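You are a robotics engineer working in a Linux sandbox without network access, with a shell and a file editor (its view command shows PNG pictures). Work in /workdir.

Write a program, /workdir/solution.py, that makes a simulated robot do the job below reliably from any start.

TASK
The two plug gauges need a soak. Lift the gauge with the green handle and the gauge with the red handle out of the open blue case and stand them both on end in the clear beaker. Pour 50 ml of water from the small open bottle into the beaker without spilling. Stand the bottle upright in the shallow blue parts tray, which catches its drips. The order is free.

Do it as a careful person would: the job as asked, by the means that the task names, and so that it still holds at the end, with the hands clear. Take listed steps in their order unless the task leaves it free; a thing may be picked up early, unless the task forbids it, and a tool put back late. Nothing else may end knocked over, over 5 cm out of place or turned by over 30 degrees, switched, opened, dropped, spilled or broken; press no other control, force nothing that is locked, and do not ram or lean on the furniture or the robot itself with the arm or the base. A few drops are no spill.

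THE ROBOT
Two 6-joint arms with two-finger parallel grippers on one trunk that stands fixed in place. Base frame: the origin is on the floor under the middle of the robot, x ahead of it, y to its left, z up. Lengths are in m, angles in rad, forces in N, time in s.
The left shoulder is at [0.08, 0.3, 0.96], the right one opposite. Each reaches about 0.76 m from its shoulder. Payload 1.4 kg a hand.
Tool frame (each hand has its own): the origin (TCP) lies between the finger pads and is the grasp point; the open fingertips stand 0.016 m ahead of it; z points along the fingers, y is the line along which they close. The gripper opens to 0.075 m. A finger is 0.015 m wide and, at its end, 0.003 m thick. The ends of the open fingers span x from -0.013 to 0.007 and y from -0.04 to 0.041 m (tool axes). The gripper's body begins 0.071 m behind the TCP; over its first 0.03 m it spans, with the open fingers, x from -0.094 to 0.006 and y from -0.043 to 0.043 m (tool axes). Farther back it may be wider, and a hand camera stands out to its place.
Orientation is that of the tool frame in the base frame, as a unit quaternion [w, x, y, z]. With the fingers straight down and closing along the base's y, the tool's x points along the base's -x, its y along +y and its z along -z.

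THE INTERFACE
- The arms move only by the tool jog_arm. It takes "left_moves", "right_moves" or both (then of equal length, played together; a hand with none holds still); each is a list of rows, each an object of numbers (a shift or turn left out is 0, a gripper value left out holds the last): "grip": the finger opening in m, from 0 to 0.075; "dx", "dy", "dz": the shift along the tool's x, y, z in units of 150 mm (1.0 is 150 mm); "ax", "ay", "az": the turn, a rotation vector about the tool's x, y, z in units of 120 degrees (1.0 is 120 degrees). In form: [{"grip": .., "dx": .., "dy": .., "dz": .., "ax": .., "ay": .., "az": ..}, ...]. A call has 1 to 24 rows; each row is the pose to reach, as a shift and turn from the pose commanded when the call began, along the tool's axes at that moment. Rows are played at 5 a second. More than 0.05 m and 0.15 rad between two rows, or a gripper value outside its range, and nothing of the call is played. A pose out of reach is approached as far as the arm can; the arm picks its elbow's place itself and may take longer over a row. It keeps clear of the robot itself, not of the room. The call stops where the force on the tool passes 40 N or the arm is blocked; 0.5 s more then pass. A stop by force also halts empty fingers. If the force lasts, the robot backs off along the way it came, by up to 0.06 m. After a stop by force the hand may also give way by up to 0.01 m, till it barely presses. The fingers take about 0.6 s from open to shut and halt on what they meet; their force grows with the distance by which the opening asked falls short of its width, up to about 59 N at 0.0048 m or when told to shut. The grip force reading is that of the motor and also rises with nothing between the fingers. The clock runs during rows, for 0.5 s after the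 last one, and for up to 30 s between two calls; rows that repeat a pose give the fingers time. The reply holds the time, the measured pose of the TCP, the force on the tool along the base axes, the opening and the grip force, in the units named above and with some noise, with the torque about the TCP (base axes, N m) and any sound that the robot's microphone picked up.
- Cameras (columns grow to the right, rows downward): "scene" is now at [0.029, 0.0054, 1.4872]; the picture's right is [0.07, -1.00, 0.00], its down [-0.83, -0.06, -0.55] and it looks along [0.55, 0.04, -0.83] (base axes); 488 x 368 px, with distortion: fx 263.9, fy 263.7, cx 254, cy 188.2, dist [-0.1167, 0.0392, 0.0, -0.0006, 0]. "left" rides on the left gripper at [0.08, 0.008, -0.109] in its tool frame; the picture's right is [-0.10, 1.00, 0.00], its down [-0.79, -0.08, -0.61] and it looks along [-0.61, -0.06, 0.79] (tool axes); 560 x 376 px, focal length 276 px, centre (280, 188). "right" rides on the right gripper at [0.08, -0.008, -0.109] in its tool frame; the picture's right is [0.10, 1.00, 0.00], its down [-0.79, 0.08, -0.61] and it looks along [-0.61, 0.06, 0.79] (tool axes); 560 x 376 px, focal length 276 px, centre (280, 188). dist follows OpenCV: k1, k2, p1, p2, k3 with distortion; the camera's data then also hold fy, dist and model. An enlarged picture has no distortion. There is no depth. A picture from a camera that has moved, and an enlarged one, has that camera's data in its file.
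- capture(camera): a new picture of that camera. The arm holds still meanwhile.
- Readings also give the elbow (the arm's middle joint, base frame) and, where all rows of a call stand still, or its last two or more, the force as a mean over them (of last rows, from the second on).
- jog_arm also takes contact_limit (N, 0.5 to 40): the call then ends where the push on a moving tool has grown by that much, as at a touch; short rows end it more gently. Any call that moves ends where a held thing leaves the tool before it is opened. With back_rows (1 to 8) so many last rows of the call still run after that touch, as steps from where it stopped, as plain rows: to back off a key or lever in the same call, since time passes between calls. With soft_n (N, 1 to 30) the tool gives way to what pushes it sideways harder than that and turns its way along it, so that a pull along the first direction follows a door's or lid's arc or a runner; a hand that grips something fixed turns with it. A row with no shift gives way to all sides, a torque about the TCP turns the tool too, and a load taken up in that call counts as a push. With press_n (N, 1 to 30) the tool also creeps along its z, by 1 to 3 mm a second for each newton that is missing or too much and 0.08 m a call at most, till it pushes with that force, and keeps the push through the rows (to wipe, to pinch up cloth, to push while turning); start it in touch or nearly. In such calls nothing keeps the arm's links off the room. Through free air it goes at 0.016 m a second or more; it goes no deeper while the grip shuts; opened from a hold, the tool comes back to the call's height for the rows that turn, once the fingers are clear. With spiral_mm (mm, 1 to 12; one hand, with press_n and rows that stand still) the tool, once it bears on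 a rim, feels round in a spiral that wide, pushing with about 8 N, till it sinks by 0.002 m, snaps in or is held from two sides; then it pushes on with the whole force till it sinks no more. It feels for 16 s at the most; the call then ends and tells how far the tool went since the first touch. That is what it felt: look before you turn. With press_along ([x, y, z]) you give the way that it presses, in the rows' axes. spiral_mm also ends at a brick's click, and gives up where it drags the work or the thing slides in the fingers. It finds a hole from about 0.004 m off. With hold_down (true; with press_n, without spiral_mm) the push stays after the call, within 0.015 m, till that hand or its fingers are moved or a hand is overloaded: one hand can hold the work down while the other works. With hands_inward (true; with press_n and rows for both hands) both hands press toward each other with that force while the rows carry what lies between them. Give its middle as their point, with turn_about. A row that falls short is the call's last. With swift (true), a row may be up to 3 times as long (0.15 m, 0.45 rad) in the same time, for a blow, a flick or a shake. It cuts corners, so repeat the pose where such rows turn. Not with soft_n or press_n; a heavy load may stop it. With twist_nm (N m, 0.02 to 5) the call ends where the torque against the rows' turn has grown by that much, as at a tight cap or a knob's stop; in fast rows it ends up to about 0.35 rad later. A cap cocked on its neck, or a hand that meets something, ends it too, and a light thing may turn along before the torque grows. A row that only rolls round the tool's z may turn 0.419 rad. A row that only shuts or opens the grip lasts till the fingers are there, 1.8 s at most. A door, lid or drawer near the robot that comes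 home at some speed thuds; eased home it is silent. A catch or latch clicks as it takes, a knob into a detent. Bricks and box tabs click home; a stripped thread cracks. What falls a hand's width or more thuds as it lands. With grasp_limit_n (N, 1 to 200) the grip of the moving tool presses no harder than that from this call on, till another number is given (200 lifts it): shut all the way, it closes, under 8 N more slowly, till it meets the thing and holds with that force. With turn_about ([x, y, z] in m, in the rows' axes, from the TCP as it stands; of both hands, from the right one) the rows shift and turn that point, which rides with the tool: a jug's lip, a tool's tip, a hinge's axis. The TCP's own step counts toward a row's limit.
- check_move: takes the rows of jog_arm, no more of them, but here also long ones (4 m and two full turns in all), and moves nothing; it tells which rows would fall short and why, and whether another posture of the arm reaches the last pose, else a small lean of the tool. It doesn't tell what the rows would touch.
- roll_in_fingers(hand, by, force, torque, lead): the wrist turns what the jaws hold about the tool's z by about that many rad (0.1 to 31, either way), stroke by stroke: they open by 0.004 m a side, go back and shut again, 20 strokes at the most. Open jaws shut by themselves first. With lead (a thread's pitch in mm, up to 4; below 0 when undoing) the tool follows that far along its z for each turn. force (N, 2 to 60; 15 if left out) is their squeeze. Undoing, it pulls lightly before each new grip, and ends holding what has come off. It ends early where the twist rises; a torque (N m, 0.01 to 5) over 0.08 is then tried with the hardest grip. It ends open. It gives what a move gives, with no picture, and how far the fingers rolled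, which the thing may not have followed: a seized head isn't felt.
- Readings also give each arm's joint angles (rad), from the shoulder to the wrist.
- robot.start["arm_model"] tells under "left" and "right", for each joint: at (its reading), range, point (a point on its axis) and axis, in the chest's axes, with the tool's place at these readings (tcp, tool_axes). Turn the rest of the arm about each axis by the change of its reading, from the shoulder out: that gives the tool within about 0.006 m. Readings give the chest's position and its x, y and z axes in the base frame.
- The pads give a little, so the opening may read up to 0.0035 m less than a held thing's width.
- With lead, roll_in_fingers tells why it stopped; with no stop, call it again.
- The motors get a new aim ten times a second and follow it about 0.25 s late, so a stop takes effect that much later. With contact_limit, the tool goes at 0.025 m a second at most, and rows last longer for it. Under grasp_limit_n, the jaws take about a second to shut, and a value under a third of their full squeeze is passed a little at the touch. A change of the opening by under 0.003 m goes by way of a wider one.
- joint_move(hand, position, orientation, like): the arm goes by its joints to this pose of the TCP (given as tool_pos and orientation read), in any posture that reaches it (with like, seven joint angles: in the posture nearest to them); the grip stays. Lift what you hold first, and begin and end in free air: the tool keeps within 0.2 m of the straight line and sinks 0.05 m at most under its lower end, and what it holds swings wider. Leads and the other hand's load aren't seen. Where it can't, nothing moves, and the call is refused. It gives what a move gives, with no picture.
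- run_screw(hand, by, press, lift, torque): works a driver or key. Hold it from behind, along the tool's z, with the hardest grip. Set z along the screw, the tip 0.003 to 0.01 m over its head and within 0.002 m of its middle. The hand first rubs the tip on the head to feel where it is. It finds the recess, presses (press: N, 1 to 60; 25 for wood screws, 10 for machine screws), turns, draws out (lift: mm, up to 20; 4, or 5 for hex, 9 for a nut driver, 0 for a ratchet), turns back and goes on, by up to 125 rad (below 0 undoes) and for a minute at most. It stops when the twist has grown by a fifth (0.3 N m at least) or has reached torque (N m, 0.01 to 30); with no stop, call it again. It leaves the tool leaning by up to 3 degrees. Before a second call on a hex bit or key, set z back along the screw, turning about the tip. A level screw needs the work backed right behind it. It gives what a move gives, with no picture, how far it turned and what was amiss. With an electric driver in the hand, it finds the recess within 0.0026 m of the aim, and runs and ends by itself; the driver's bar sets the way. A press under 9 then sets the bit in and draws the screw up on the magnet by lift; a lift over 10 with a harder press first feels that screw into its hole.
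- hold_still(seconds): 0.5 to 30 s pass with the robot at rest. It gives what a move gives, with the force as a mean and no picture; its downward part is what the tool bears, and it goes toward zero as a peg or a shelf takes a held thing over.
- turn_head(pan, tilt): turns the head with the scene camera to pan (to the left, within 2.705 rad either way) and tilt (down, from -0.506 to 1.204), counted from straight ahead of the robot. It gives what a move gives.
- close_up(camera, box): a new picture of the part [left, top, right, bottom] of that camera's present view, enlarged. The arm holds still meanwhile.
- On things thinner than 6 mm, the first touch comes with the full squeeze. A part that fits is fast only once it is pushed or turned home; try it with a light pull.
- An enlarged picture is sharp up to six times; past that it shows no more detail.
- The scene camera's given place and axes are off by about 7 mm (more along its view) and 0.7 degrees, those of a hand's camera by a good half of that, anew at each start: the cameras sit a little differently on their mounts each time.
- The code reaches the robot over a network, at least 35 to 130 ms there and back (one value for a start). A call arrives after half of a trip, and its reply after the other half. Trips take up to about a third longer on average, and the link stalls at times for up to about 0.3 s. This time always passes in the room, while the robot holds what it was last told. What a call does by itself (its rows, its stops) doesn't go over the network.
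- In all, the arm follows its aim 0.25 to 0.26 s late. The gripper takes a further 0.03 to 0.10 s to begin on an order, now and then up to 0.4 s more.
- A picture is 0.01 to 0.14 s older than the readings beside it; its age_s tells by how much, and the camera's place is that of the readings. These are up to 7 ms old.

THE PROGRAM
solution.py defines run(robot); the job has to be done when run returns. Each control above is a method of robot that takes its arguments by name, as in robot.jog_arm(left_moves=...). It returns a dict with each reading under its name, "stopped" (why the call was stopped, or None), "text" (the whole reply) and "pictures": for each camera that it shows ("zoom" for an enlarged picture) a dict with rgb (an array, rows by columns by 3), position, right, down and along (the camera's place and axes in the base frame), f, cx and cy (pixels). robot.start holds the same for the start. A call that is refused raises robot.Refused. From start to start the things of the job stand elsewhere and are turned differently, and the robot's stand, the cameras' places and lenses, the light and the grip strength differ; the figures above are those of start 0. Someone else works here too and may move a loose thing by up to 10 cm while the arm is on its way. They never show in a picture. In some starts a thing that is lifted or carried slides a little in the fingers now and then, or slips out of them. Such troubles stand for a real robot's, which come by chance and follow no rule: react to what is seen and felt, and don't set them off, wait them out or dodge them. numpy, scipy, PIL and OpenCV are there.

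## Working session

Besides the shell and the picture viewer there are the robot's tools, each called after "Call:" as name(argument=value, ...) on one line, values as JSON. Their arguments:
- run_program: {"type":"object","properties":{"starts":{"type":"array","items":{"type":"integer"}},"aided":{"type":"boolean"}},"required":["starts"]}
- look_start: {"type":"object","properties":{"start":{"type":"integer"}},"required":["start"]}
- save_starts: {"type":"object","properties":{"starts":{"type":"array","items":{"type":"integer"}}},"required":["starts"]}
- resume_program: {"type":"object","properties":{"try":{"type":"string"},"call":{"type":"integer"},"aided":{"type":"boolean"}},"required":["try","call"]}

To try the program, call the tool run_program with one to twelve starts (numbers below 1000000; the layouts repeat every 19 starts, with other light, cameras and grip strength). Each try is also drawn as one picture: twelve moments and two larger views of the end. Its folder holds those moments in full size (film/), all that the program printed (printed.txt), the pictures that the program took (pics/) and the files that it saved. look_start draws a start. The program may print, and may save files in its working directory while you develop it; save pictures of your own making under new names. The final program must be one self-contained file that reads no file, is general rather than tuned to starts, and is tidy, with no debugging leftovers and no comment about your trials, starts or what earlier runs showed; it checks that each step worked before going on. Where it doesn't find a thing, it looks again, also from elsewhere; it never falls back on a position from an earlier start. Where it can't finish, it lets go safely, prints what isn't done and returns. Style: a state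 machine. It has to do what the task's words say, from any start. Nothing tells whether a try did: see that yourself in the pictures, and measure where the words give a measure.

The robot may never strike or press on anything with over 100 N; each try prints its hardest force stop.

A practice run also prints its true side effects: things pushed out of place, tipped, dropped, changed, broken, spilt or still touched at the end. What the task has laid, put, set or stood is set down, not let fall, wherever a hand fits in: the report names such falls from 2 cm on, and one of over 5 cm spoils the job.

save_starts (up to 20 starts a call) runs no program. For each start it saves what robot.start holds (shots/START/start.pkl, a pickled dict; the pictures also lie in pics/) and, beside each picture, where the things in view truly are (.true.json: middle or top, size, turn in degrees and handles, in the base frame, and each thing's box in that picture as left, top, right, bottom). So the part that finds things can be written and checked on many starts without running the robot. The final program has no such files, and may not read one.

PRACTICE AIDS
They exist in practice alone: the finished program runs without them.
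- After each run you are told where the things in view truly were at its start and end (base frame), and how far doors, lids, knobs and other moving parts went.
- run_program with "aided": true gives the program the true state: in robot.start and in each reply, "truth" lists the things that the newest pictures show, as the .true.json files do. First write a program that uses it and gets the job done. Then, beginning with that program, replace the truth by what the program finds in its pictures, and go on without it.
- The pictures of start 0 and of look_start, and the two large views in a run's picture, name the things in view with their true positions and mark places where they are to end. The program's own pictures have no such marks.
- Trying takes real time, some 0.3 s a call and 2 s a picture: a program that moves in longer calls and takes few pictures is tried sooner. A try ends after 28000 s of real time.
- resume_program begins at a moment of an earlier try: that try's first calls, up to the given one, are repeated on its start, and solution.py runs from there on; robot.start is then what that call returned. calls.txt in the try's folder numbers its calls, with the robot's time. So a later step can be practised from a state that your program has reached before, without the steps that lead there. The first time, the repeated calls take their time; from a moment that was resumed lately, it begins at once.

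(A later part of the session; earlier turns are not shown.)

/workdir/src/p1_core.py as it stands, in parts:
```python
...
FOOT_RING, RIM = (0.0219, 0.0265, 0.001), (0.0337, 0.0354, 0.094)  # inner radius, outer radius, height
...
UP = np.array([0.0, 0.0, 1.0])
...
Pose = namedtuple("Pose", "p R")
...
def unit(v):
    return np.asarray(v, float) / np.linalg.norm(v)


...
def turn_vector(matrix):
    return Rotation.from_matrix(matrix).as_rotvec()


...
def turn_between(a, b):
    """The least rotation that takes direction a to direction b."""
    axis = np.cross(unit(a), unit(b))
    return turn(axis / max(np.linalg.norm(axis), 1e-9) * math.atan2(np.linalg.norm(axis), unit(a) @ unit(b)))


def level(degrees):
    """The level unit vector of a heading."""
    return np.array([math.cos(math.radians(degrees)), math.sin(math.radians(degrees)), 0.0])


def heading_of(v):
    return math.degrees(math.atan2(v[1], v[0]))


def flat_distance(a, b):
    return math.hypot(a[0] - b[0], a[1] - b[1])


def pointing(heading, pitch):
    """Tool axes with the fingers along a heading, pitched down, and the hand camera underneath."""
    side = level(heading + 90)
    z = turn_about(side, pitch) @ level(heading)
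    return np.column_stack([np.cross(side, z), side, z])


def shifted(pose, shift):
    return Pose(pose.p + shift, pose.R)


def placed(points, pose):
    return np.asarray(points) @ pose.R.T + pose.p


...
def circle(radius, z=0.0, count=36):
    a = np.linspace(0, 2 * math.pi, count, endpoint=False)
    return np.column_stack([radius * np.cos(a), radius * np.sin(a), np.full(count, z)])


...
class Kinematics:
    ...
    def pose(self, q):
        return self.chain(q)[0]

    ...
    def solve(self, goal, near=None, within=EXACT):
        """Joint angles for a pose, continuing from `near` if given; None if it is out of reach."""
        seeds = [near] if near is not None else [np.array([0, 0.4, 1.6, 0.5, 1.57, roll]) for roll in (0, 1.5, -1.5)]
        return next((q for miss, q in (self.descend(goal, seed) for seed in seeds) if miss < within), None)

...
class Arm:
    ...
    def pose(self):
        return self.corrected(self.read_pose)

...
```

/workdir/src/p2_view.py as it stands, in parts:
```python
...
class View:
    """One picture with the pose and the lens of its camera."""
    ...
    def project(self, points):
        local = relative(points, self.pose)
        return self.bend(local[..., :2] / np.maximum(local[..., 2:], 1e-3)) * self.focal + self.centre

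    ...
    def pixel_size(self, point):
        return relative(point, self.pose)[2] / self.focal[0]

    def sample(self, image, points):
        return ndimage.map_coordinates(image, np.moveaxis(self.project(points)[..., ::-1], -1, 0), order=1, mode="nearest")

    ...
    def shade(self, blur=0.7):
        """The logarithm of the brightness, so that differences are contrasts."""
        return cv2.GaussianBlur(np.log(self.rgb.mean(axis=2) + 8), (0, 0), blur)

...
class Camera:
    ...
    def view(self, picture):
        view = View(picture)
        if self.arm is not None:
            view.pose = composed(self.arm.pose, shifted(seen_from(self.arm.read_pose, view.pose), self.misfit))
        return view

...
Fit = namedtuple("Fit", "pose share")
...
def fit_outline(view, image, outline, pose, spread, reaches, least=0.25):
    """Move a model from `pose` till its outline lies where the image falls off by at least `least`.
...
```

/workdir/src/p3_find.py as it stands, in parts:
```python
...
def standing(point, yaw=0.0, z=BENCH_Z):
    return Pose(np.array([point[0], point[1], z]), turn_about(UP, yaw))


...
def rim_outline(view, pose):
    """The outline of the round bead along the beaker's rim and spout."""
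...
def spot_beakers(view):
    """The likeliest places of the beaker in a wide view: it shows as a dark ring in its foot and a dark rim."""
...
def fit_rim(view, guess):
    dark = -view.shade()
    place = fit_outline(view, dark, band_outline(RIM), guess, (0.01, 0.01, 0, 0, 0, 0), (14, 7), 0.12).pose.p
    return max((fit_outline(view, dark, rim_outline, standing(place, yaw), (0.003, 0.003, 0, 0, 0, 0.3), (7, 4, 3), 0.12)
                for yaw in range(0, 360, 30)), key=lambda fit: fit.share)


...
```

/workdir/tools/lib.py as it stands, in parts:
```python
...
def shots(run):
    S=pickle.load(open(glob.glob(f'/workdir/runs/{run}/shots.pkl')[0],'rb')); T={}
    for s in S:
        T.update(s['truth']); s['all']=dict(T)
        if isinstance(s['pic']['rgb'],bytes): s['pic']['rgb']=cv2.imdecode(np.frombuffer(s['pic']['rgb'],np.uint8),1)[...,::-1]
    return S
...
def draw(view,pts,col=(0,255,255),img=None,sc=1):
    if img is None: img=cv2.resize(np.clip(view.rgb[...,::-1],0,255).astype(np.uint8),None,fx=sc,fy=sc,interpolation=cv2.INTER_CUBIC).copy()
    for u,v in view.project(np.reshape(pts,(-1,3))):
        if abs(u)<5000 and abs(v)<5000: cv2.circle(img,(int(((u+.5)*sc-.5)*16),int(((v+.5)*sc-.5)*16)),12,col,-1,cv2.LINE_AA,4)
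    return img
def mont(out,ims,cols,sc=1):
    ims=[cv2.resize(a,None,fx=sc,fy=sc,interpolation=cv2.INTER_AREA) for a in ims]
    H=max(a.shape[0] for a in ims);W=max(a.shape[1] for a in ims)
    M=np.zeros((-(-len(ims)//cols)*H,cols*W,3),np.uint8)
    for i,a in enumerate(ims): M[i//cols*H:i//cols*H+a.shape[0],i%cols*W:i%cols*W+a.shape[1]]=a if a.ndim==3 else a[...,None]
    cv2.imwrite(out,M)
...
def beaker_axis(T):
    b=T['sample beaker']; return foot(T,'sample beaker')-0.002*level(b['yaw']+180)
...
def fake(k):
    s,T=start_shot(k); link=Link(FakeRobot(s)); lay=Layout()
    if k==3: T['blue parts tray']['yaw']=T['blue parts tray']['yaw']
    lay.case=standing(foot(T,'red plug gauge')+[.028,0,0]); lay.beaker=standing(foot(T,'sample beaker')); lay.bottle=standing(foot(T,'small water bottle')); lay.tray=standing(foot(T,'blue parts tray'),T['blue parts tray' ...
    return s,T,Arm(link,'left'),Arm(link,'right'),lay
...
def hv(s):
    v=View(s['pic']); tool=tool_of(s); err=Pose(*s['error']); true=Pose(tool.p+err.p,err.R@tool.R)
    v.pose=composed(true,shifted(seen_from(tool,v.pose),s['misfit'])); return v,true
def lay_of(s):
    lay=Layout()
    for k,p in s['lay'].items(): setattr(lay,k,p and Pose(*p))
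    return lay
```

Call:
run_program(starts=[4,13,17,18,20,28], aided=true)

```text
start 4: the program ran to its end; ended at 40 s after 29 calls; force stops 0; side effects: none; picture: runs/014_start4/film.png
truly, at the start (base frame, m): green plug gauge middle [0.591, -0.2, 0.89], turned 180.0 degrees; sample beaker middle [0.61, 0.029, 0.927], turned -43.0 degrees; red plug gauge middle [0.541, -0.2, 0.89], turned 180.0 degrees; small water bottle middle [0.615, 0.133, 0.95], turned -118.0 degrees; parts tray top [0.461, 0.14, 0.884], turned 84.0 degrees; blue parts tray middle [0.461, 0.14, 0.889], turned 84.0 degrees; gauge case catch middle [0.499, -0.178, 0.905], slid to 0.022 (shut 0.0, open 0.022); blue gauge case middle [0.569, -0.2, 0.894], turned -180.0 degrees; belt emergency stop middle [0.505, 0.54, 0.961], slid to 0.0 (shut 0.0, open 0.008); gauge case lid middle [0.656, -0.201, 0.971], turned to 105.0 degrees (shut 0.0, open 105.0); belt speed dial middle [0.595, 0.54, 0.946], turned to 0.0 degrees (shut -90.0, open 90.0); right lane switch middle [0.595, 0.635, 0.943], turned to 0.0 degrees (shut -45.0, open 45.0)
truly, at the end (base frame, m): green plug gauge middle [0.591, -0.2, 0.89], turned 180.0 degrees; sample beaker middle [0.61, 0.029, 0.927], turned -43.0 degrees; red plug gauge middle [0.541, -0.2, 0.89], turned 180.0 degrees; small water bottle middle [0.615, 0.133, 0.95], turned -118.0 degrees; parts tray top [0.461, 0.14, 0.884], turned 84.0 degrees; blue parts tray middle [0.461, 0.14, 0.889], turned 84.0 degrees; gauge case lid middle [0.656, -0.201, 0.971], turned to 105.0 degrees (shut 0.0, open 105.0); gauge case catch middle [0.499, -0.178, 0.905], slid to 0.022 (shut 0.0, open 0.022); blue gauge case middle [0.569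, -0.2, 0.894], turned -180.0 degrees; belt emergency stop middle [0.505, 0.54, 0.961], slid to 0.0 (shut 0.0, open 0.008); water bottle cap middle [0.5, 0.4, 0.887], turned -180.0 degrees; belt speed dial middle [0.595, 0.54, 0.946], turned to 0.0 degrees (shut -90.0, open 90.0); right lane switch middle [0.595, 0.635, 0.943], turned to 0.0 degrees (shut -45.0, open 45.0)
truly, parts that move: gauge case catch slides from 0 (shut) to 22 (open) mm: 22 at the start, 22 to 22 on the way, 22 at the end; belt emergency stop slides from 0 (shut) to 8 (open) mm: 0 at the start, 0 to 0 on the way, 0 at the end; gauge case lid turns from 0 (shut) to 105 (open) degrees: 105 at the start, 105 to 105 on the way, 105 at the end; belt speed dial turns from -90 (shut) to 90 (open) degrees: 0 at the start, 0 to 0 on the way, 0 at the end; right lane switch turns from -45 (shut) to 45 (open) degrees: 0 at the start, 0 to 0 on the way, 0 at the end

start 13: the program ran to its end; ended at 24 s after 17 calls; force stops 0; side effects: none; picture: runs/014_start13/film.png
truly, at the start (base frame, m): green plug gauge middle [0.541, -0.1, 0.89], turned 180.0 degrees; sample beaker middle [0.601, 0.108, 0.927], turned -99.0 degrees; red plug gauge middle [0.491, -0.1, 0.89], turned 180.0 degrees; small water bottle middle [0.605, 0.271, 0.95], turned -53.0 degrees; parts tray top [0.458, 0.126, 0.884], turned -163.0 degrees; blue parts tray middle [0.458, 0.126, 0.889], turned -163.0 degrees; water bottle cap middle [0.45, 0.5, 0.887], turned -180.0 degrees; gauge case catch middle [0.449, -0.078, 0.905], slid to 0.022 (shut 0.0, open 0.022); blue gauge case middle [0.519, -0.1, 0.894], turned -180.0 degrees; gauge case lid middle [0.606, -0.101, 0.971], turned to 105.0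 degrees (shut 0.0, open 105.0); belt emergency stop middle [0.455, 0.64, 0.961], slid to 0.0 (shut 0.0, open 0.008); belt speed dial middle [0.545, 0.64, 0.946], turned to 0.0 degrees (shut -90.0, open 90.0)
truly, at the end (base frame, m): green plug gauge middle [0.541, -0.1, 0.89], turned 180.0 degrees; sample beaker middle [0.601, 0.108, 0.927], turned -99.0 degrees; red plug gauge middle [0.491, -0.1, 0.89], turned 180.0 degrees; small water bottle middle [0.605, 0.271, 0.95], turned -53.0 degrees; parts tray top [0.458, 0.126, 0.884], turned -163.0 degrees; water bottle cap middle [0.45, 0.5, 0.887], turned -180.0 degrees; belt emergency stop middle [0.455, 0.64, 0.961], slid to 0.0 (shut 0.0, open 0.008); belt speed dial middle [0.545, 0.64, 0.946], turned to 0.0 degrees (shut -90.0, open 90.0); right lane switch middle [0.545, 0.735, 0.943], turned to 0.0 degrees (shut -45.0, open 45.0)
truly, parts that move: gauge case catch slides from 0 (shut) to 22 (open) mm: 22 at the start, 22 to 22 on the way, 22 at the end; gauge case lid turns from 0 (shut) to 105 (open) degrees: 105 at the start, 105 to 105 on the way, 105 at the end; belt emergency stop slides from 0 (shut) to 8 (open) mm: 0 at the start, 0 to 0 on the way, 0 at the end; belt speed dial turns from -90 (shut) to 90 (open) degrees: 0 at the start, 0 to 0 on the way, 0 at the end; right lane switch turns from -45 (shut) to 45 (open) degrees: 0 at the start, 0 to 0 on the way, 0 at the end

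start 17: the program ran to its end; ended at 52 s after 38 calls; force stops 0; side effects: none; picture: runs/014_start17/film.png
truly, at the start (base frame, m): green plug gauge middle [0.541, -0.15, 0.89], turned 180.0 degrees; sample beaker middle [0.552, 0.027, 0.927], turned 94.0 degrees; red plug gauge middle [0.491, -0.15, 0.89], turned 180.0 degrees; small water bottle middle [0.468, 0.308, 0.95], turned 7.0 degrees; parts tray top [0.429, 0.16, 0.884], turned 163.0 degrees; blue parts tray middle [0.429, 0.16, 0.889], turned 163.0 degrees; water bottle cap middle [0.45, 0.45, 0.887], turned -180.0 degrees; gauge case catch middle [0.449, -0.128, 0.905], slid to 0.022 (shut 0.0, open 0.022); blue gauge case middle [0.519, -0.15, 0.894], turned -180.0 degrees; gauge case lid middle [0.606, -0.151, 0.971], turned to 105.0 degrees (shut 0.0, open 105.0); belt speed dial middle [0.545, 0.59, 0.946], turned to 0.0 degrees (shut -90.0, open 90.0)
truly, at the end (base frame, m): green plug gauge middle [0.541, -0.15, 0.89], turned 180.0 degrees; sample beaker middle [0.552, 0.027, 0.927], turned 94.0 degrees; red plug gauge middle [0.491, -0.15, 0.89], turned 180.0 degrees; small water bottle middle [0.468, 0.308, 0.95], turned 7.0 degrees; parts tray top [0.429, 0.16, 0.884], turned 163.0 degrees; gauge case lid middle [0.606, -0.151, 0.971], turned to 105.0 degrees (shut 0.0, open 105.0); gauge case catch middle [0.449, -0.128, 0.905], slid to 0.022 (shut 0.0, open 0.022); blue gauge case middle [0.519, -0.15, 0.894], turned -180.0 degrees; blue parts tray middle [0.429, 0.16, 0.889], turned 163.0 degrees; water bottle cap middle [0.45, 0.45, 0.887], turned -180.0 degrees; belt emergency stop middle [0.455, 0.59, 0.961], slid to 0.0 (shut 0.0, open 0.008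); belt speed dial middle [0.545, 0.59, 0.946], turned to 0.0 degrees (shut -90.0, open 90.0); empty graphite tray middle [0.768, -0.27, 0.883], turned -180.0 degrees; right lane switch middle [0.545, 0.685, 0.943], turned to 0.0 degrees (shut -45.0, open 45.0)
truly, parts that move: gauge case catch slides from 0 (shut) to 22 (open) mm: 22 at the start, 22 to 22 on the way, 22 at the end; gauge case lid turns from 0 (shut) to 105 (open) degrees: 105 at the start, 105 to 105 on the way, 105 at the end; belt speed dial turns from -90 (shut) to 90 (open) degrees: 0 at the start, 0 to 0 on the way, 0 at the end; belt emergency stop slides from 0 (shut) to 8 (open) mm: 0 at the start, 0 to 0 on the way, 0 at the end; right lane switch turns from -45 (shut) to 45 (open) degrees: 0 at the start, 0 to 0 on the way, 0 at the end

start 18: the program ran to its end; ended at 40 s after 29 calls; force stops 0; side effects: none; picture: runs/014_start18/film.png
truly, at the start (base frame, m): green plug gauge middle [0.541, -0.15, 0.89], turned 180.0 degrees; sample beaker middle [0.552, 0.065, 0.927], turned -107.0 degrees; red plug gauge middle [0.491, -0.15, 0.89], turned 180.0 degrees; small water bottle middle [0.575, 0.16, 0.95], turned -31.0 degrees; parts tray top [0.431, 0.211, 0.884], turned -108.0 degrees; blue parts tray middle [0.431, 0.211, 0.889], turned -108.0 degrees; water bottle cap middle [0.45, 0.45, 0.887], turned -180.0 degrees; gauge case catch middle [0.449, -0.128, 0.905], slid to 0.022 (shut 0.0, open 0.022); blue gauge case middle [0.519, -0.15, 0.894], turned -180.0 degrees; gauge case lid middle [0.606, -0.151, 0.971], turned to 105.0 degrees (shut 0.0, open 105.0); belt speed dial middle [0.545, 0.59, 0.946], turned to 0.0 degrees (shut -90.0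, open 90.0)
truly, at the end (base frame, m): green plug gauge middle [0.541, -0.15, 0.89], turned 180.0 degrees; sample beaker middle [0.552, 0.065, 0.927], turned -107.0 degrees; red plug gauge middle [0.491, -0.15, 0.89], turned 180.0 degrees; small water bottle middle [0.575, 0.16, 0.95], turned -31.0 degrees; parts tray top [0.431, 0.211, 0.884], turned -108.0 degrees; gauge case catch middle [0.449, -0.128, 0.905], slid to 0.022 (shut 0.0, open 0.022); gauge case lid middle [0.606, -0.151, 0.971], turned to 105.0 degrees (shut 0.0, open 105.0); blue parts tray middle [0.431, 0.211, 0.889], turned -108.0 degrees; blue gauge case middle [0.519, -0.15, 0.894], turned -180.0 degrees; water bottle cap middle [0.45, 0.45, 0.887], turned -180.0 degrees; belt emergency stop middle [0.455, 0.59, 0.961], slid to 0.0 (shut 0.0, open 0.008); belt speed dial middle [0.545, 0.59, 0.946], turned to 0.0 degrees (shut -90.0, open 90.0); right lane switch middle [0.545, 0.685, 0.943], turned to 0.0 degrees (shut -45.0, open 45.0)
truly, parts that move: gauge case catch slides from 0 (shut) to 22 (open) mm: 22 at the start, 22 to 22 on the way, 22 at the end; gauge case lid turns from 0 (shut) to 105 (open) degrees: 105 at the start, 105 to 105 on the way, 105 at the end; belt speed dial turns from -90 (shut) to 90 (open) degrees: 0 at the start, 0 to 0 on the way, 0 at the end; right lane switch turns from -45 (shut) to 45 (open) degrees: 0 at the start, 0 to 0 on the way, 0 at the end; belt emergency stop slides from 0 (shut) to 8 (open) mm: 0 at the start, 0 to 0 on the way, 0 at the end

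start 20: the program ran to its end; ended at 46 s after 34 calls; force stops 0; side effects: none; picture: runs/014_start20/film.png
truly, at the start (base frame, m): green plug gauge middle [0.541, -0.15, 0.89], turned 180.0 degrees; sample beaker middle [0.46, 0.067, 0.927], turned -81.0 degrees; red plug gauge middle [0.491, -0.15, 0.89], turned 180.0 degrees; small water bottle middle [0.579, 0.091, 0.95], turned -14.0 degrees; parts tray top [0.43, 0.208, 0.884], turned 173.0 degrees; blue parts tray middle [0.43, 0.208, 0.889], turned 173.0 degrees; water bottle cap middle [0.45, 0.45, 0.887], turned -180.0 degrees; gauge case catch middle [0.449, -0.128, 0.905], slid to 0.022 (shut 0.0, open 0.022); blue gauge case middle [0.519, -0.15, 0.894], turned -180.0 degrees; gauge case lid middle [0.606, -0.151, 0.971], turned to 105.0 degrees (shut 0.0, open 105.0); belt speed dial middle [0.545, 0.59, 0.946], turned to 0.0 degrees (shut -90.0, open 90.0)
truly, at the end (base frame, m): green plug gauge middle [0.541, -0.15, 0.89], turned 180.0 degrees; sample beaker middle [0.46, 0.067, 0.927], turned -81.0 degrees; red plug gauge middle [0.491, -0.15, 0.89], turned 180.0 degrees; small water bottle middle [0.579, 0.091, 0.95], turned -14.0 degrees; parts tray top [0.43, 0.208, 0.884], turned 173.0 degrees; gauge case catch middle [0.449, -0.128, 0.905], slid to 0.022 (shut 0.0, open 0.022); gauge case lid middle [0.606, -0.151, 0.971], turned to 105.0 degrees (shut 0.0, open 105.0); blue gauge case middle [0.519, -0.15, 0.894], turned -180.0 degrees; blue parts tray middle [0.43, 0.208, 0.889], turned 173.0 degrees; belt emergency stop middle [0.455, 0.59, 0.961], slid to 0.0 (shut 0.0, open 0.008); water bottle cap middle [0.45, 0.45, 0.887], turned -180.0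 degrees; belt speed dial middle [0.545, 0.59, 0.946], turned to 0.0 degrees (shut -90.0, open 90.0); right lane switch middle [0.545, 0.685, 0.943], turned to 0.0 degrees (shut -45.0, open 45.0)
truly, parts that move: gauge case catch slides from 0 (shut) to 22 (open) mm: 22 at the start, 22 to 22 on the way, 22 at the end; gauge case lid turns from 0 (shut) to 105 (open) degrees: 105 at the start, 105 to 105 on the way, 105 at the end; belt speed dial turns from -90 (shut) to 90 (open) degrees: 0 at the start, 0 to 0 on the way, 0 at the end; belt emergency stop slides from 0 (shut) to 8 (open) mm: 0 at the start, 0 to 0 on the way, 0 at the end; right lane switch turns from -45 (shut) to 45 (open) degrees: 0 at the start, 0 to 0 on the way, 0 at the end

start 28: the program ran to its end; ended at 44 s after 30 calls; force stops 0; side effects: none; picture: runs/014_start28/film.png
truly, at the start (base frame, m): green plug gauge middle [0.491, -0.1, 0.89], turned 180.0 degrees; sample beaker middle [0.414, 0.074, 0.927], turned 8.0 degrees; red plug gauge middle [0.441, -0.1, 0.89], turned 180.0 degrees; small water bottle middle [0.438, 0.376, 0.95], turned 61.0 degrees; parts tray top [0.393, 0.206, 0.884], turned -180.0 degrees; blue parts tray middle [0.393, 0.206, 0.889], turned -180.0 degrees; water bottle cap middle [0.4, 0.5, 0.887], turned -180.0 degrees; belt emergency stop middle [0.405, 0.64, 0.961], slid to 0.0 (shut 0.0, open 0.008); belt speed dial middle [0.495, 0.64, 0.946], turned to 0.0 degrees (shut -90.0, open 90.0); gauge case catch middle [0.399, -0.078, 0.905], slid to 0.022 (shut 0.0, open 0.022)
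truly, at the end (base frame, m): green plug gauge middle [0.491, -0.1, 0.89], turned 180.0 degrees; sample beaker middle [0.414, 0.074, 0.927], turned 8.0 degrees; red plug gauge middle [0.441, -0.1, 0.89], turned 180.0 degrees; small water bottle middle [0.438, 0.376, 0.95], turned 61.0 degrees; parts tray top [0.393, 0.206, 0.884], turned -180.0 degrees; gauge case catch middle [0.399, -0.078, 0.905], slid to 0.022 (shut 0.0, open 0.022); gauge case lid middle [0.556, -0.101, 0.971], turned to 105.0 degrees (shut 0.0, open 105.0); blue gauge case middle [0.469, -0.1, 0.894], turned -180.0 degrees; water bottle cap middle [0.4, 0.5, 0.887], turned -180.0 degrees; blue parts tray middle [0.393, 0.206, 0.889], turned -180.0 degrees; belt emergency stop middle [0.405, 0.64, 0.961], slid to 0.0 (shut 0.0, open 0.008); belt speed dial middle [0.495, 0.64, 0.946], turned to 0.0 degrees (shut -90.0, open 90.0); right lane switch middle [0.495, 0.735, 0.943], turned to 0.0 degrees (shut -45.0, open 45.0); empty graphite tray middle [0.718, -0.22, 0.883], turned -180.0 degrees
truly, parts that move: belt emergency stop slides from 0 (shut) to 8 (open) mm: 0 at the start, 0 to 0 on the way, 0 at the end; belt speed dial turns from -90 (shut) to 90 (open) degrees: 0 at the start, 0 to 0 on the way, 0 at the end; gauge case catch slides from 0 (shut) to 22 (open) mm: 22 at the start, 22 to 22 on the way, 22 at the end; gauge case lid turns from 0 (shut) to 105 (open) degrees: 105 at the start, 105 to 105 on the way, 105 at the end; right lane switch turns from -45 (shut) to 45 (open) degrees: 0 at the start, 0 to 0 on the way, 0 at the end
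```

```bash
cd /workdir; grep -h "none\|/[0-9]" runs/014_start*/log.txt | tr '\n' ';'; cat > /tmp/t39.py <<'E'
exec(open('/workdir/tools/lib.py').read())
ims=[]
for k in (4,17,18,20,28):
    S=shots(f'014_start{k}')
    for s in S:
        if s['tag'] in('sight','mid'):
            v,tool=hv(s); b=lay_of(s).beaker
            ims.append(draw(v,placed(circle(.0345,.094,24),b),(0,0,255),sc=2)[:300,310:810])
mont('view/a.png',ims,4,1)
E
python /tmp/t39.py
```

```text
[8 20s] none 0;[8 20s] none 40;[10 40s] 35/42;[12 52s] 75/30;[10 40s] 37/42;[10 40s] none 40;[10 36s] 43/42;[12 46s] 83/36;[10 34s] 47/42;[12 44s] 87/42;[10 40s] 32/30;[10 40s] none 40;
```

View /workdir/view/a.png

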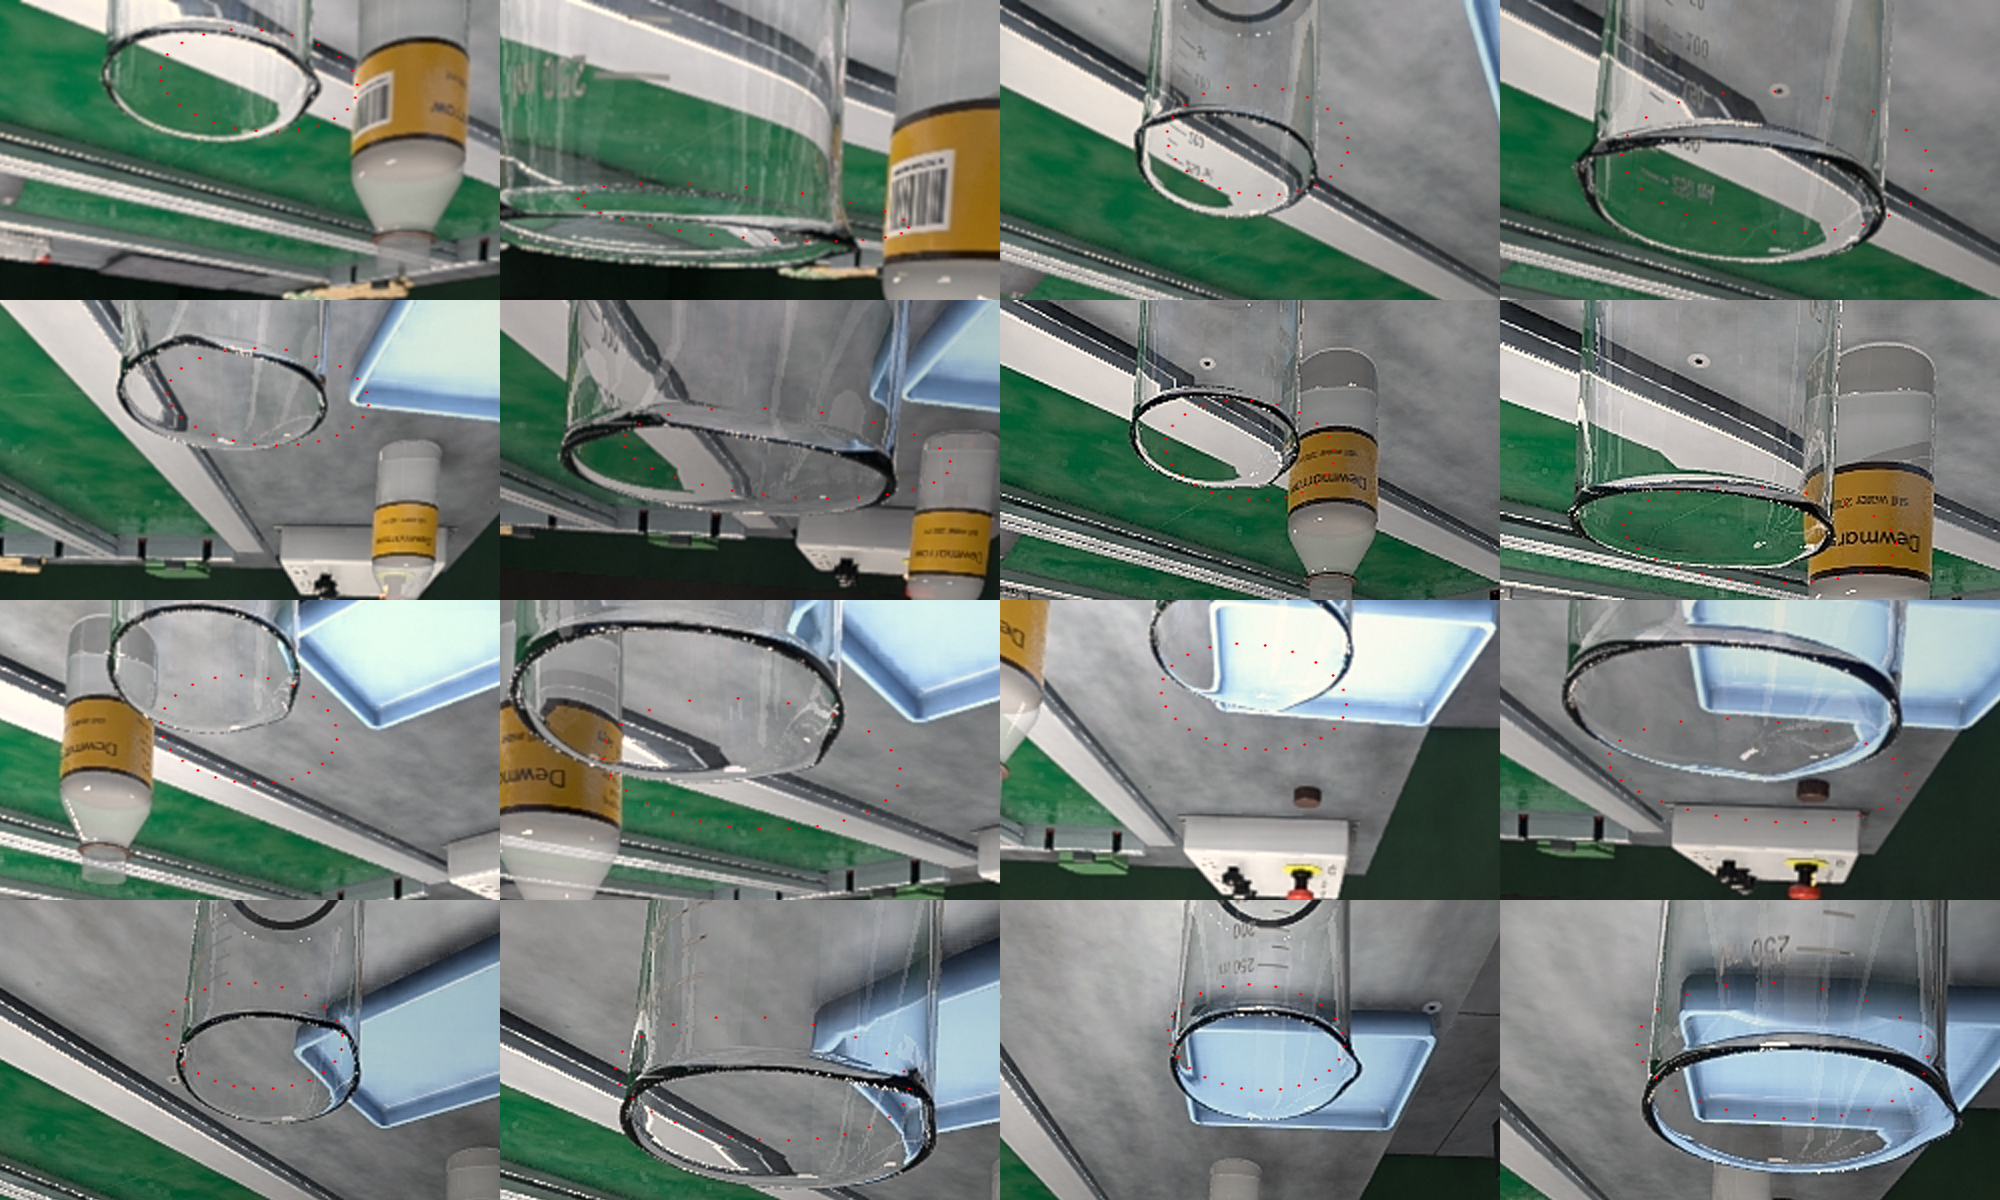

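```bash
cd /workdir; cat > /tmp/t40.py <<'E'
exec(open('/workdir/tools/lib.py').read())
s,T,L,A,lay=fake(13); k=A.kinematics
print('max radius (elbow>=.24 / >=.6) by pitch')
for z in (0.088,0.11,0.135,0.165,0.195):
    row=''
    for pitch in (10,20,26,32,38,44):
        rs=[]
        for r in np.arange(.6,.8,.005):
            q=k.solve(Pose(np.array([.06,-.3,.88+z])+r*level(37),pointing(37,pitch)))
            if q is not None: rs.append((r,q[2]))
        rs=np.array(rs); row+=f'  {pitch}: {rs[:,0].max():.3f}/{rs[rs[:,1]>.6,0].max(initial=0):.3f}'
    print(z,row)
for i in range(19):
    s,T,L,A,lay=fake(i); print(i,round(flat_distance(A.base,lay.beaker.p),3),end='; ')
E
python /tmp/t40.py; cat /tmp/t24.py
```

```text
max radius (elbow>=.24 / >=.6) by pitch
0.088   10: 0.755/0.745  20: 0.730/0.720  26: 0.710/0.700  32: 0.685/0.675  38: 0.660/0.650  44: 0.635/0.625
0.11   10: 0.750/0.740  20: 0.720/0.710  26: 0.700/0.690  32: 0.675/0.665  38: 0.650/0.640  44: 0.625/0.615
0.135   10: 0.745/0.735  20: 0.715/0.705  26: 0.690/0.680  32: 0.665/0.655  38: 0.640/0.630  44: 0.610/0.600
exec(open('/workdir/tools/lib.py').read())
for k in range(19):
    s,T,L,A,lay=fake(k); lay.bottle=standing(lay.tray.p); t0=time.time(); o=f'{k:2d} '; st=[]
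    for n in range(2):
        sl=plan_slant(A,lay,st); G=standing((.44,-.28),100,.887); held=seen_from(gauge_grip(Layout(),G,end_styles(sl)[0]),G)
        r=plan_gauge_stand(A,lay,held,st)
        if r is None: o+=' None'; break
        g=composed(r.down,held); rest=resting_lean(lay.beaker,g); ft=placed(GAUGE_FOOT,g)-[0,0,.004]
        o+=f" | sl{sl} {hp(r.down.R)} room {r.room*1000:.1f} lean {angle_between(g.R[:,0],-UP):.0f} rest {rest:.0f} foot {np.round((ft-lay.beaker.p)[:2]*1000)}"
        ax=unit(g.R[:,0]*[1,1,0])*math.sin(math.radians(rest))-UP*math.cos(math.radians(rest))
        st.append(Pose(ft-ax*GAUGE_FOOT[0],turn_between([1,0,0],ax)))
    print(o,f'{time.time()-t0:.1f}s')Traceback (most recent call last):
  File "/tmp/t40.py", line 11, in <module>
    rs=np.array(rs); row+=f'  {pitch}: {rs[:,0].max():.3f}/{rs[rs[:,1]>.6,0].max(initial=0):.3f}'
                                        ~~^^^^^
IndexError: too many indices for array: array is 1-dimensional, but 2 were indexed
```

```bash
cd /workdir; sed -i 's/np.arange(.6,.8,.005)/np.arange(.5,.8,.005)/' /tmp/t40.py; python /tmp/t40.py | tail -3; echo; python /tmp/t24.py
```

```text
0.165   10: 0.735/0.725  20: 0.700/0.690  26: 0.675/0.665  32: 0.650/0.640  38: 0.620/0.610  44: 0.590/0.580
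0.195   10: 0.725/0.715  20: 0.685/0.675  26: 0.660/0.650  32: 0.630/0.620  38: 0.600/0.590  44: 0.570/0.560
0 0.553; 1 0.543; 2 0.521; 3 0.503; 4 0.641; 5 0.549; 6 0.501; 7 0.56; 8 0.518; 9 0.515; 10 0.648; 11 0.553; 12 0.519; 13 0.678; 14 0.546; 15 0.566; 16 0.573; 17 0.591; 18 0.613; 
 0  | sl34 77/44 room 5.9 lean 10 rest 18 foot [-3.  2.] | sl34 32/44 room 1.9 lean 10 rest 17 foot [ 6. -7.] 11.5s
 1  | sl34 88/44 room 5.9 lean 10 rest 18 foot [-3.  2.] | sl34 43/44 room 1.9 lean 10 rest 17 foot [ 7. -6.] 12.7s
 2  | sl34 82/44 room 5.9 lean 10 rest 18 foot [-3.  2.] | sl34 37/44 room 1.9 lean 10 rest 17 foot [ 7. -6.] 12.2s
 3  | sl34 90/44 room 5.9 lean 10 rest 18 foot [-3.  2.] | sl34 45/44 room 1.9 lean 10 rest 17 foot [ 8. -5.] 10.6s
 4  | sl28 46/38 room 3.1 lean 10 rest 17 foot [-3.  6.] | sl28 16/38 room 2.4 lean 10 rest 17 foot [ 4. -5.] 14.7s
 5  | sl34 91/44 room 5.9 lean 10 rest 18 foot [-3.  2.] | sl34 46/44 room 1.9 lean 10 rest 17 foot [ 8. -5.] 12.5s
 6  | sl34 81/44 room 5.9 lean 10 rest 18 foot [-3.  2.] | sl34 36/44 room 1.9 lean 10 rest 17 foot [ 7. -6.] 12.5s
 7  | sl34 81/44 room 5.9 lean 10 rest 18 foot [-3.  2.] | sl34 36/44 room 1.9 lean 10 rest 17 foot [ 7. -6.] 12.3s
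 8  | sl34 89/44 room 5.9 lean 10 rest 18 foot [-3.  2.] | sl34 44/44 room 1.9 lean 10 rest 17 foot [ 7. -5.] 12.8s
 9  | sl34 92/44 room 5.9 lean 10 rest 18 foot [-3.  2.] | sl34 47/44 room 1.9 lean 10 rest 17 foot [ 8. -5.] 12.8s
10  | sl28 53/38 room 3.1 lean 10 rest 17 foot [-3.  6.] | sl28 23/38 room 2.4 lean 10 rest 17 foot [ 5. -5.] 17.5s
11  | sl34 77/44 room 5.9 lean 10 rest 18 foot [-3.  2.] | sl34 32/44 room 1.9 lean 10 rest 17 foot [ 6. -7.] 12.9s
12  | sl34 82/44 room 5.9 lean 10 rest 18 foot [-3.  2.] | sl34 37/44 room 1.9 lean 10 rest 17 foot [ 7. -6.] 12.0s
13  | sl22 37/32 room 1.1 lean 10 rest 15 foot [1. 8.] | sl22 37/32 room -0.4 lean 10 rest 18 foot [ 3. -2.] 16.7s
14  | sl34 78/44 room 5.9 lean 10 rest 18 foot [-3.  2.] | sl34 33/44 room 1.9 lean 10 rest 17 foot [ 6. -7.] 12.5s
15  | sl34 79/44 room 5.9 lean 10 rest 18 foot [-3.  2.] | sl34 34/44 room 1.9 lean 10 rest 17 foot [ 6. -7.] 13.3s
16  | sl34 61/44 room 5.9 lean 10 rest 18 foot [-2.  3.] | sl34 31/44 room 1.9 lean 10 rest 17 foot [ 6. -7.] 13.3s
17  | sl34 64/44 room 5.9 lean 10 rest 18 foot [-2.  3.] | sl34 34/44 room 1.9 lean 10 rest 17 foot [ 6. -7.] 13.0s
18  | sl34 52/44 room 5.9 lean 10 rest 18 foot [-1.  3.] | sl34 37/44 room 1.9 lean 10 rest 18 foot [ 5. -7.] 13.8s
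```

```bash
cd /workdir; cat > /tmp/t41.py <<'E'
exec(open('/workdir/tools/lib.py').read())
def spot(view, guess, band, degrees, count=3):
    inner, outer, height = band
    middle=placed(height*UP,guess); size=view.pixel_size(middle)
    width = 2 * int(0.003 / size) + 3
    dark = np.minimum(cv2.morphologyEx(view.shade(0.5), cv2.MORPH_BLACKHAT, np.ones((width, width))), 0.6)
    dark = cv2.GaussianBlur(dark,(0,0),0.001/size)
    angles = np.radians(np.arange(-degrees, degrees+.1, 0.4))
    swings = Rotation.from_rotvec([view.pose.R @ (a, b, 0) for a in angles for b in angles]).as_matrix()
    out=[]
    for far in (-.015,0,.015):
        g=shifted(guess,far*unit(middle-view.pose.p))
        on,*off=(view.sample(dark,view.pose.p + (placed(circle((inner+outer)/2+b,height,36), g) - view.pose.p) @ swings.transpose(0, 2, 1)).mean(1) for b in (0,-.007,.007))
        sw=swings[np.argmax(on-np.mean(off,0))]
        out.append(Pose(view.pose.p + sw @ (g.p - view.pose.p), sw @ g.R))
    return out
def top_outline(view,pose):
    m=rim_outline(view,shifted(pose,-RIM[2]*pose.R[:,2])); m[:,2]-=RIM[2]; return m
def fit_near_rim(view,g,sp,reaches):
    f=fit_outline(view,-view.shade(),top_outline,shifted(g,RIM[2]*g.R[:,2]),(sp,sp,sp,.03,.03,0),reaches,.15)
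    return Fit(shifted(f.pose,-RIM[2]*f.pose.R[:,2]),f.share)
ims=[]
for k in (4,17,18,20,28):
    S=shots(f'014_start{k}'); T=S[-1]['all']
    for s in S:
        if s['tag'] in('sight','mid'):
            b=lay_of(s).beaker; print(k,s['tag'],'yaw err',round((heading_of(b.R[:,0])-T['sample beaker']['yaw'])%360-180),end=' ')
            if s['tag']=='mid': s['error']=err
            v,tool=hv(s); t=time.time()
            if s['tag']=='sight': F=[fit_near_rim(v,g,.008,(6,4,3,3)) for g in spot(v,b,RIM,13)]
            else: F=[fit_near_rim(v,b,.004,(12,8,5,3))]
            f=max(F,key=lambda f:f.share); e0=Pose(*s['error'])
            up=turn_between(f.pose.R[:,2],UP); err=(e0.p+b.p+up@(tool.p-f.pose.p)-tool.p,up@e0.R)
            print([round(f.share,2) for f in F],((err[0]-(b.p-beaker_axis(T)))*1000).round(1),np.degrees(turn_vector(err[1])).round(1),f'el {math.degrees(math.asin(unit(v.pose.p-b.p-.094*UP)[2])):.0f} {time.time()-t:.1f}s')
            ims.append(draw(v,placed(rim_outline(v,f.pose)[60:,:3],f.pose),(0,0,255),sc=2)[:300,310:810])
mont('view/a.png',ims,4,1)
E
python /tmp/t41.py
```

```text
4 sight yaw err 3 [np.float64(0.68), np.float64(0.7), np.float64(0.7)] [-0.5 -4.  -5.6] [2.2 0.7 0. ] el 26 1.0s
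4 mid yaw err 3 [np.float64(0.51)] [ 0.3 -2.9 -6.5] [ 1.8  1.7 -0. ] el 5 0.2s
17 sight yaw err 7 [np.float64(0.72), np.float64(0.72), np.float64(0.7)] [ 2.8  0.3 -2. ] [-1.4  2.9  0. ] el 33 0.8s
17 mid yaw err 7 [np.float64(0.65)] [ 1.7 -4.3 -6. ] [-1.4  3.7  0. ] el 26 0.2s
17 sight yaw err 7 [np.float64(0.67), np.float64(0.65), np.float64(0.62)] [-1.3  3.2 -3.4] [-0.6  0.2  0. ] el 25 0.8s
17 mid yaw err 7 [np.float64(0.41)] [ 1.1 -3.  -4.1] [0.6 0.1 0. ] el 14 0.2s
18 sight yaw err -3 [np.float64(0.48), np.float64(0.82), np.float64(0.8)] [-7.4  5.3  2.9] [ 2.7 -0.6  0. ] el 33 0.9s
18 mid yaw err -3 [np.float64(0.68)] [-9.4  6.7  3.4] [ 2.6 -0.9  0. ] el 17 0.2s
20 sight yaw err -3 [np.float64(0.71), np.float64(0.71), np.float64(0.7)] [-4.6  6.6 10.6] [4.3 0.6 0. ] el 33 0.8s
20 mid yaw err -3 [np.float64(0.6)] [-9.2  5.1 10.6] [ 6.1 -1.2  0.1] el 26 0.2s
20 sight yaw err -3 [np.float64(0.49), np.float64(0.49), 0.0] [-3.5  5.9 10.9] [-0.2  0.9  0. ] el 30 0.8s
20 mid yaw err -3 [np.float64(0.57)] [-8.4  2.6  7.9] [1.1 1.2 0. ] el 25 0.2s
28 sight yaw err -3 [np.float64(0.92), np.float64(0.92), np.float64(0.9)] [  4.1  -3.6 -10.2] [-4.  2.  0.] el 33 0.8s
28 mid yaw err -3 [np.float64(0.59)] [  2.1  -4.8 -12.5] [-1.7 -0.  -0. ] el 24 0.2s
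28 sight yaw err -3 [np.float64(0.9), np.float64(0.91), np.float64(0.91)] [ 1.4  0.  -8.2] [-4.1  1.8  0. ] el 33 1.0s
28 mid yaw err -3 [np.float64(0.34)] [  1.1   3.6 -12.4] [-8.1  2.  -0.1] el 27 0.2s
```

View /workdir/view/a.png

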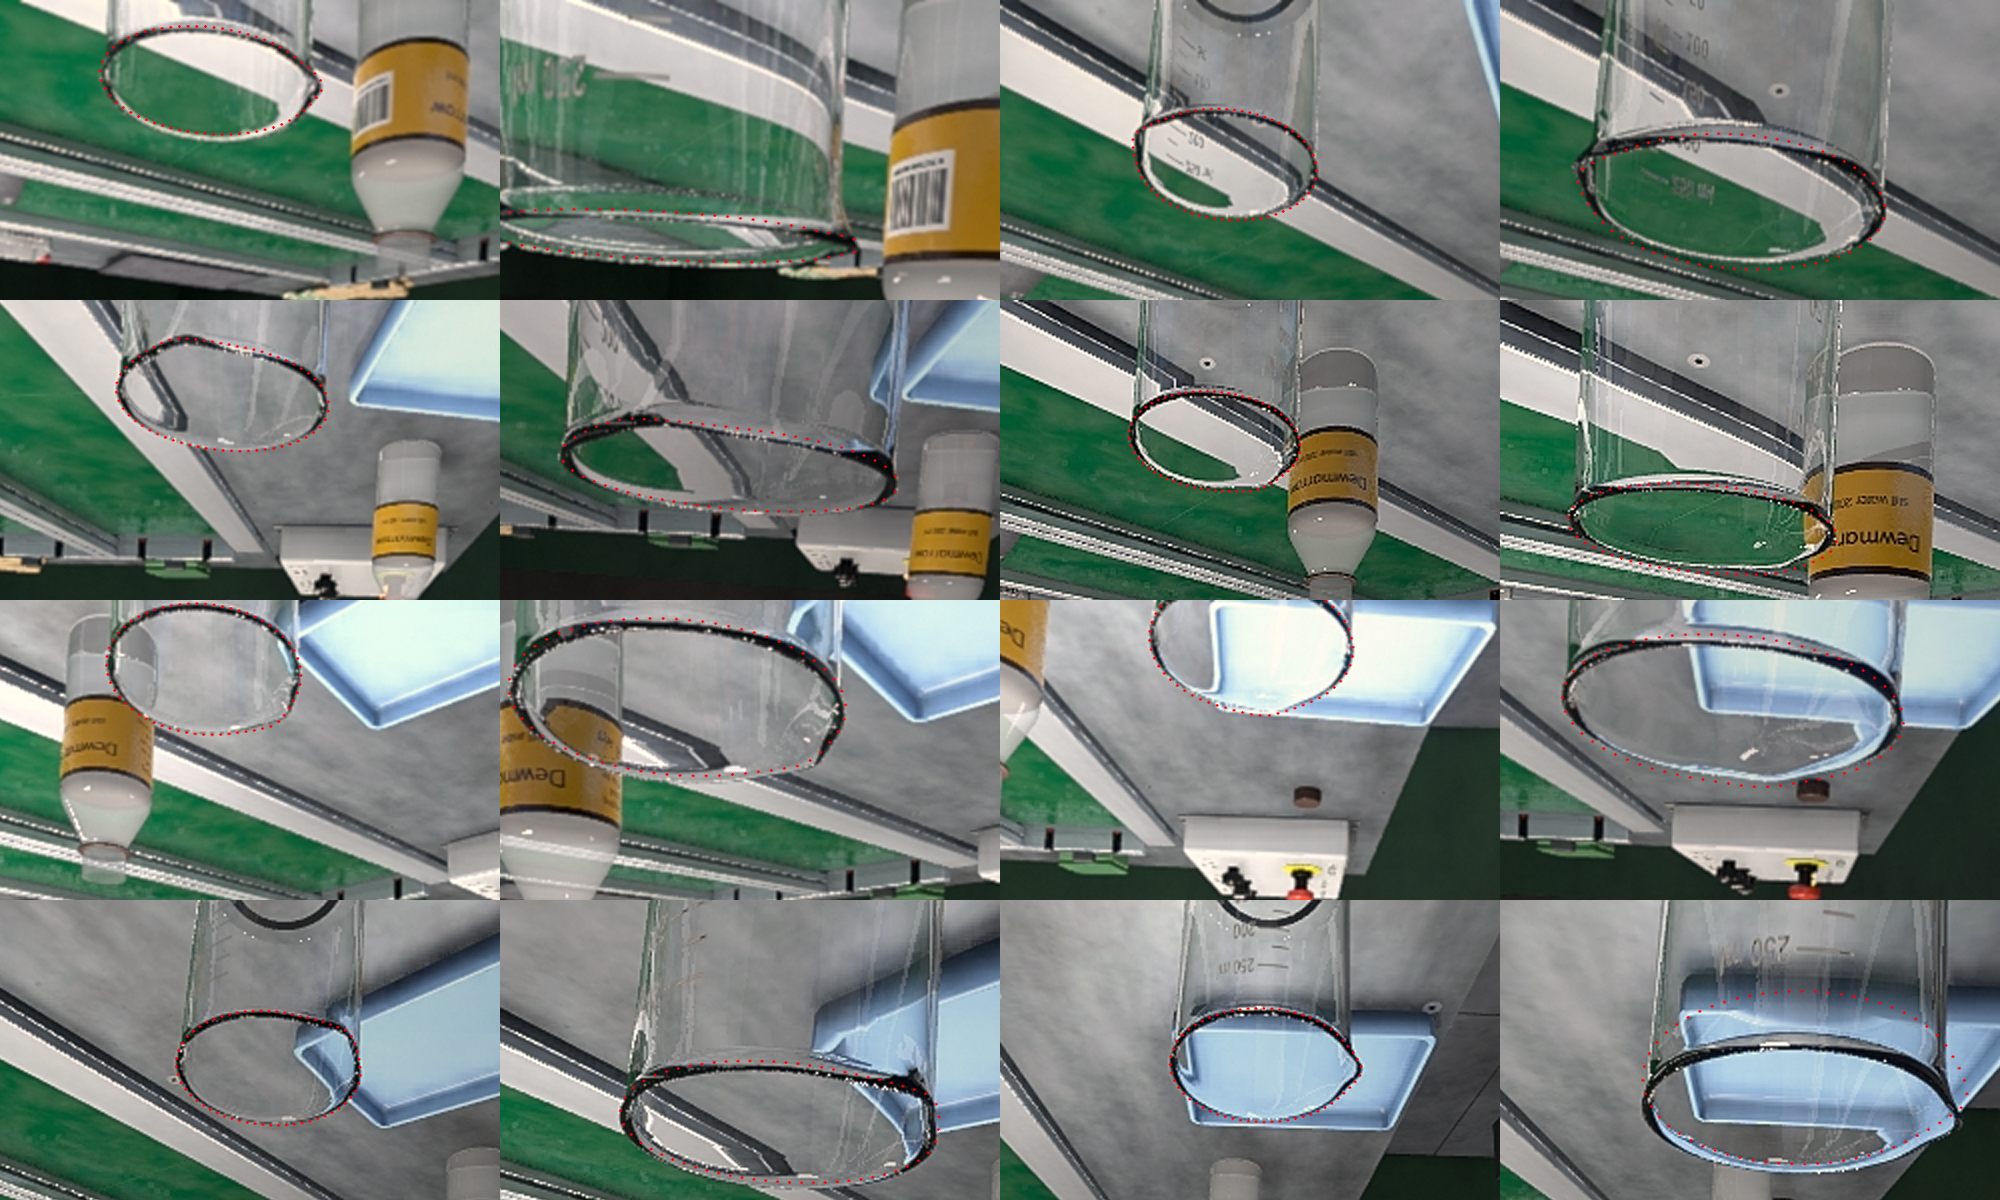

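```bash
cd /workdir; cat > /tmp/t36.py <<'E'
exec(open('/workdir/tools/lib.py').read())
ims=[]
for k in (7,13,16):
    S=shots(f'013_start{k}'); v=View(S[4]['pic']); s=[s for s in S if s['tag']=='beaker'][0]; c=View(s['pic']); f=fit_rim(c,spot_beakers(v)[0])
    f2=fit_outline(c,-c.shade(),rim_outline,standing(f.pose.p,S[-1]['all']['sample beaker']['yaw']+180),(0.003, 0.003, 0, 0, 0, 0.01), (7, 4, 3), 0.12)
    u,w=(c.project(f.pose.p+.094*UP)*3).astype(int); print(f.share,f2.share)
    im=draw(c,placed(rim_outline(c,f.pose)[60:,:3],f.pose),(0,0,255),sc=3)
    ims.append(draw(c,placed(rim_outline(c,f2.pose)[60:,:3],f2.pose),(0,255,255),im,sc=3)[max(w-230,0):w+230,u-280:u+280])
mont('view/a.png',ims,3,1)
E
python /tmp/t36.py
```

```text
0.625 0.5666666666666667
0.7166666666666667 0.675
0.6916666666666667 0.6083333333333333
```

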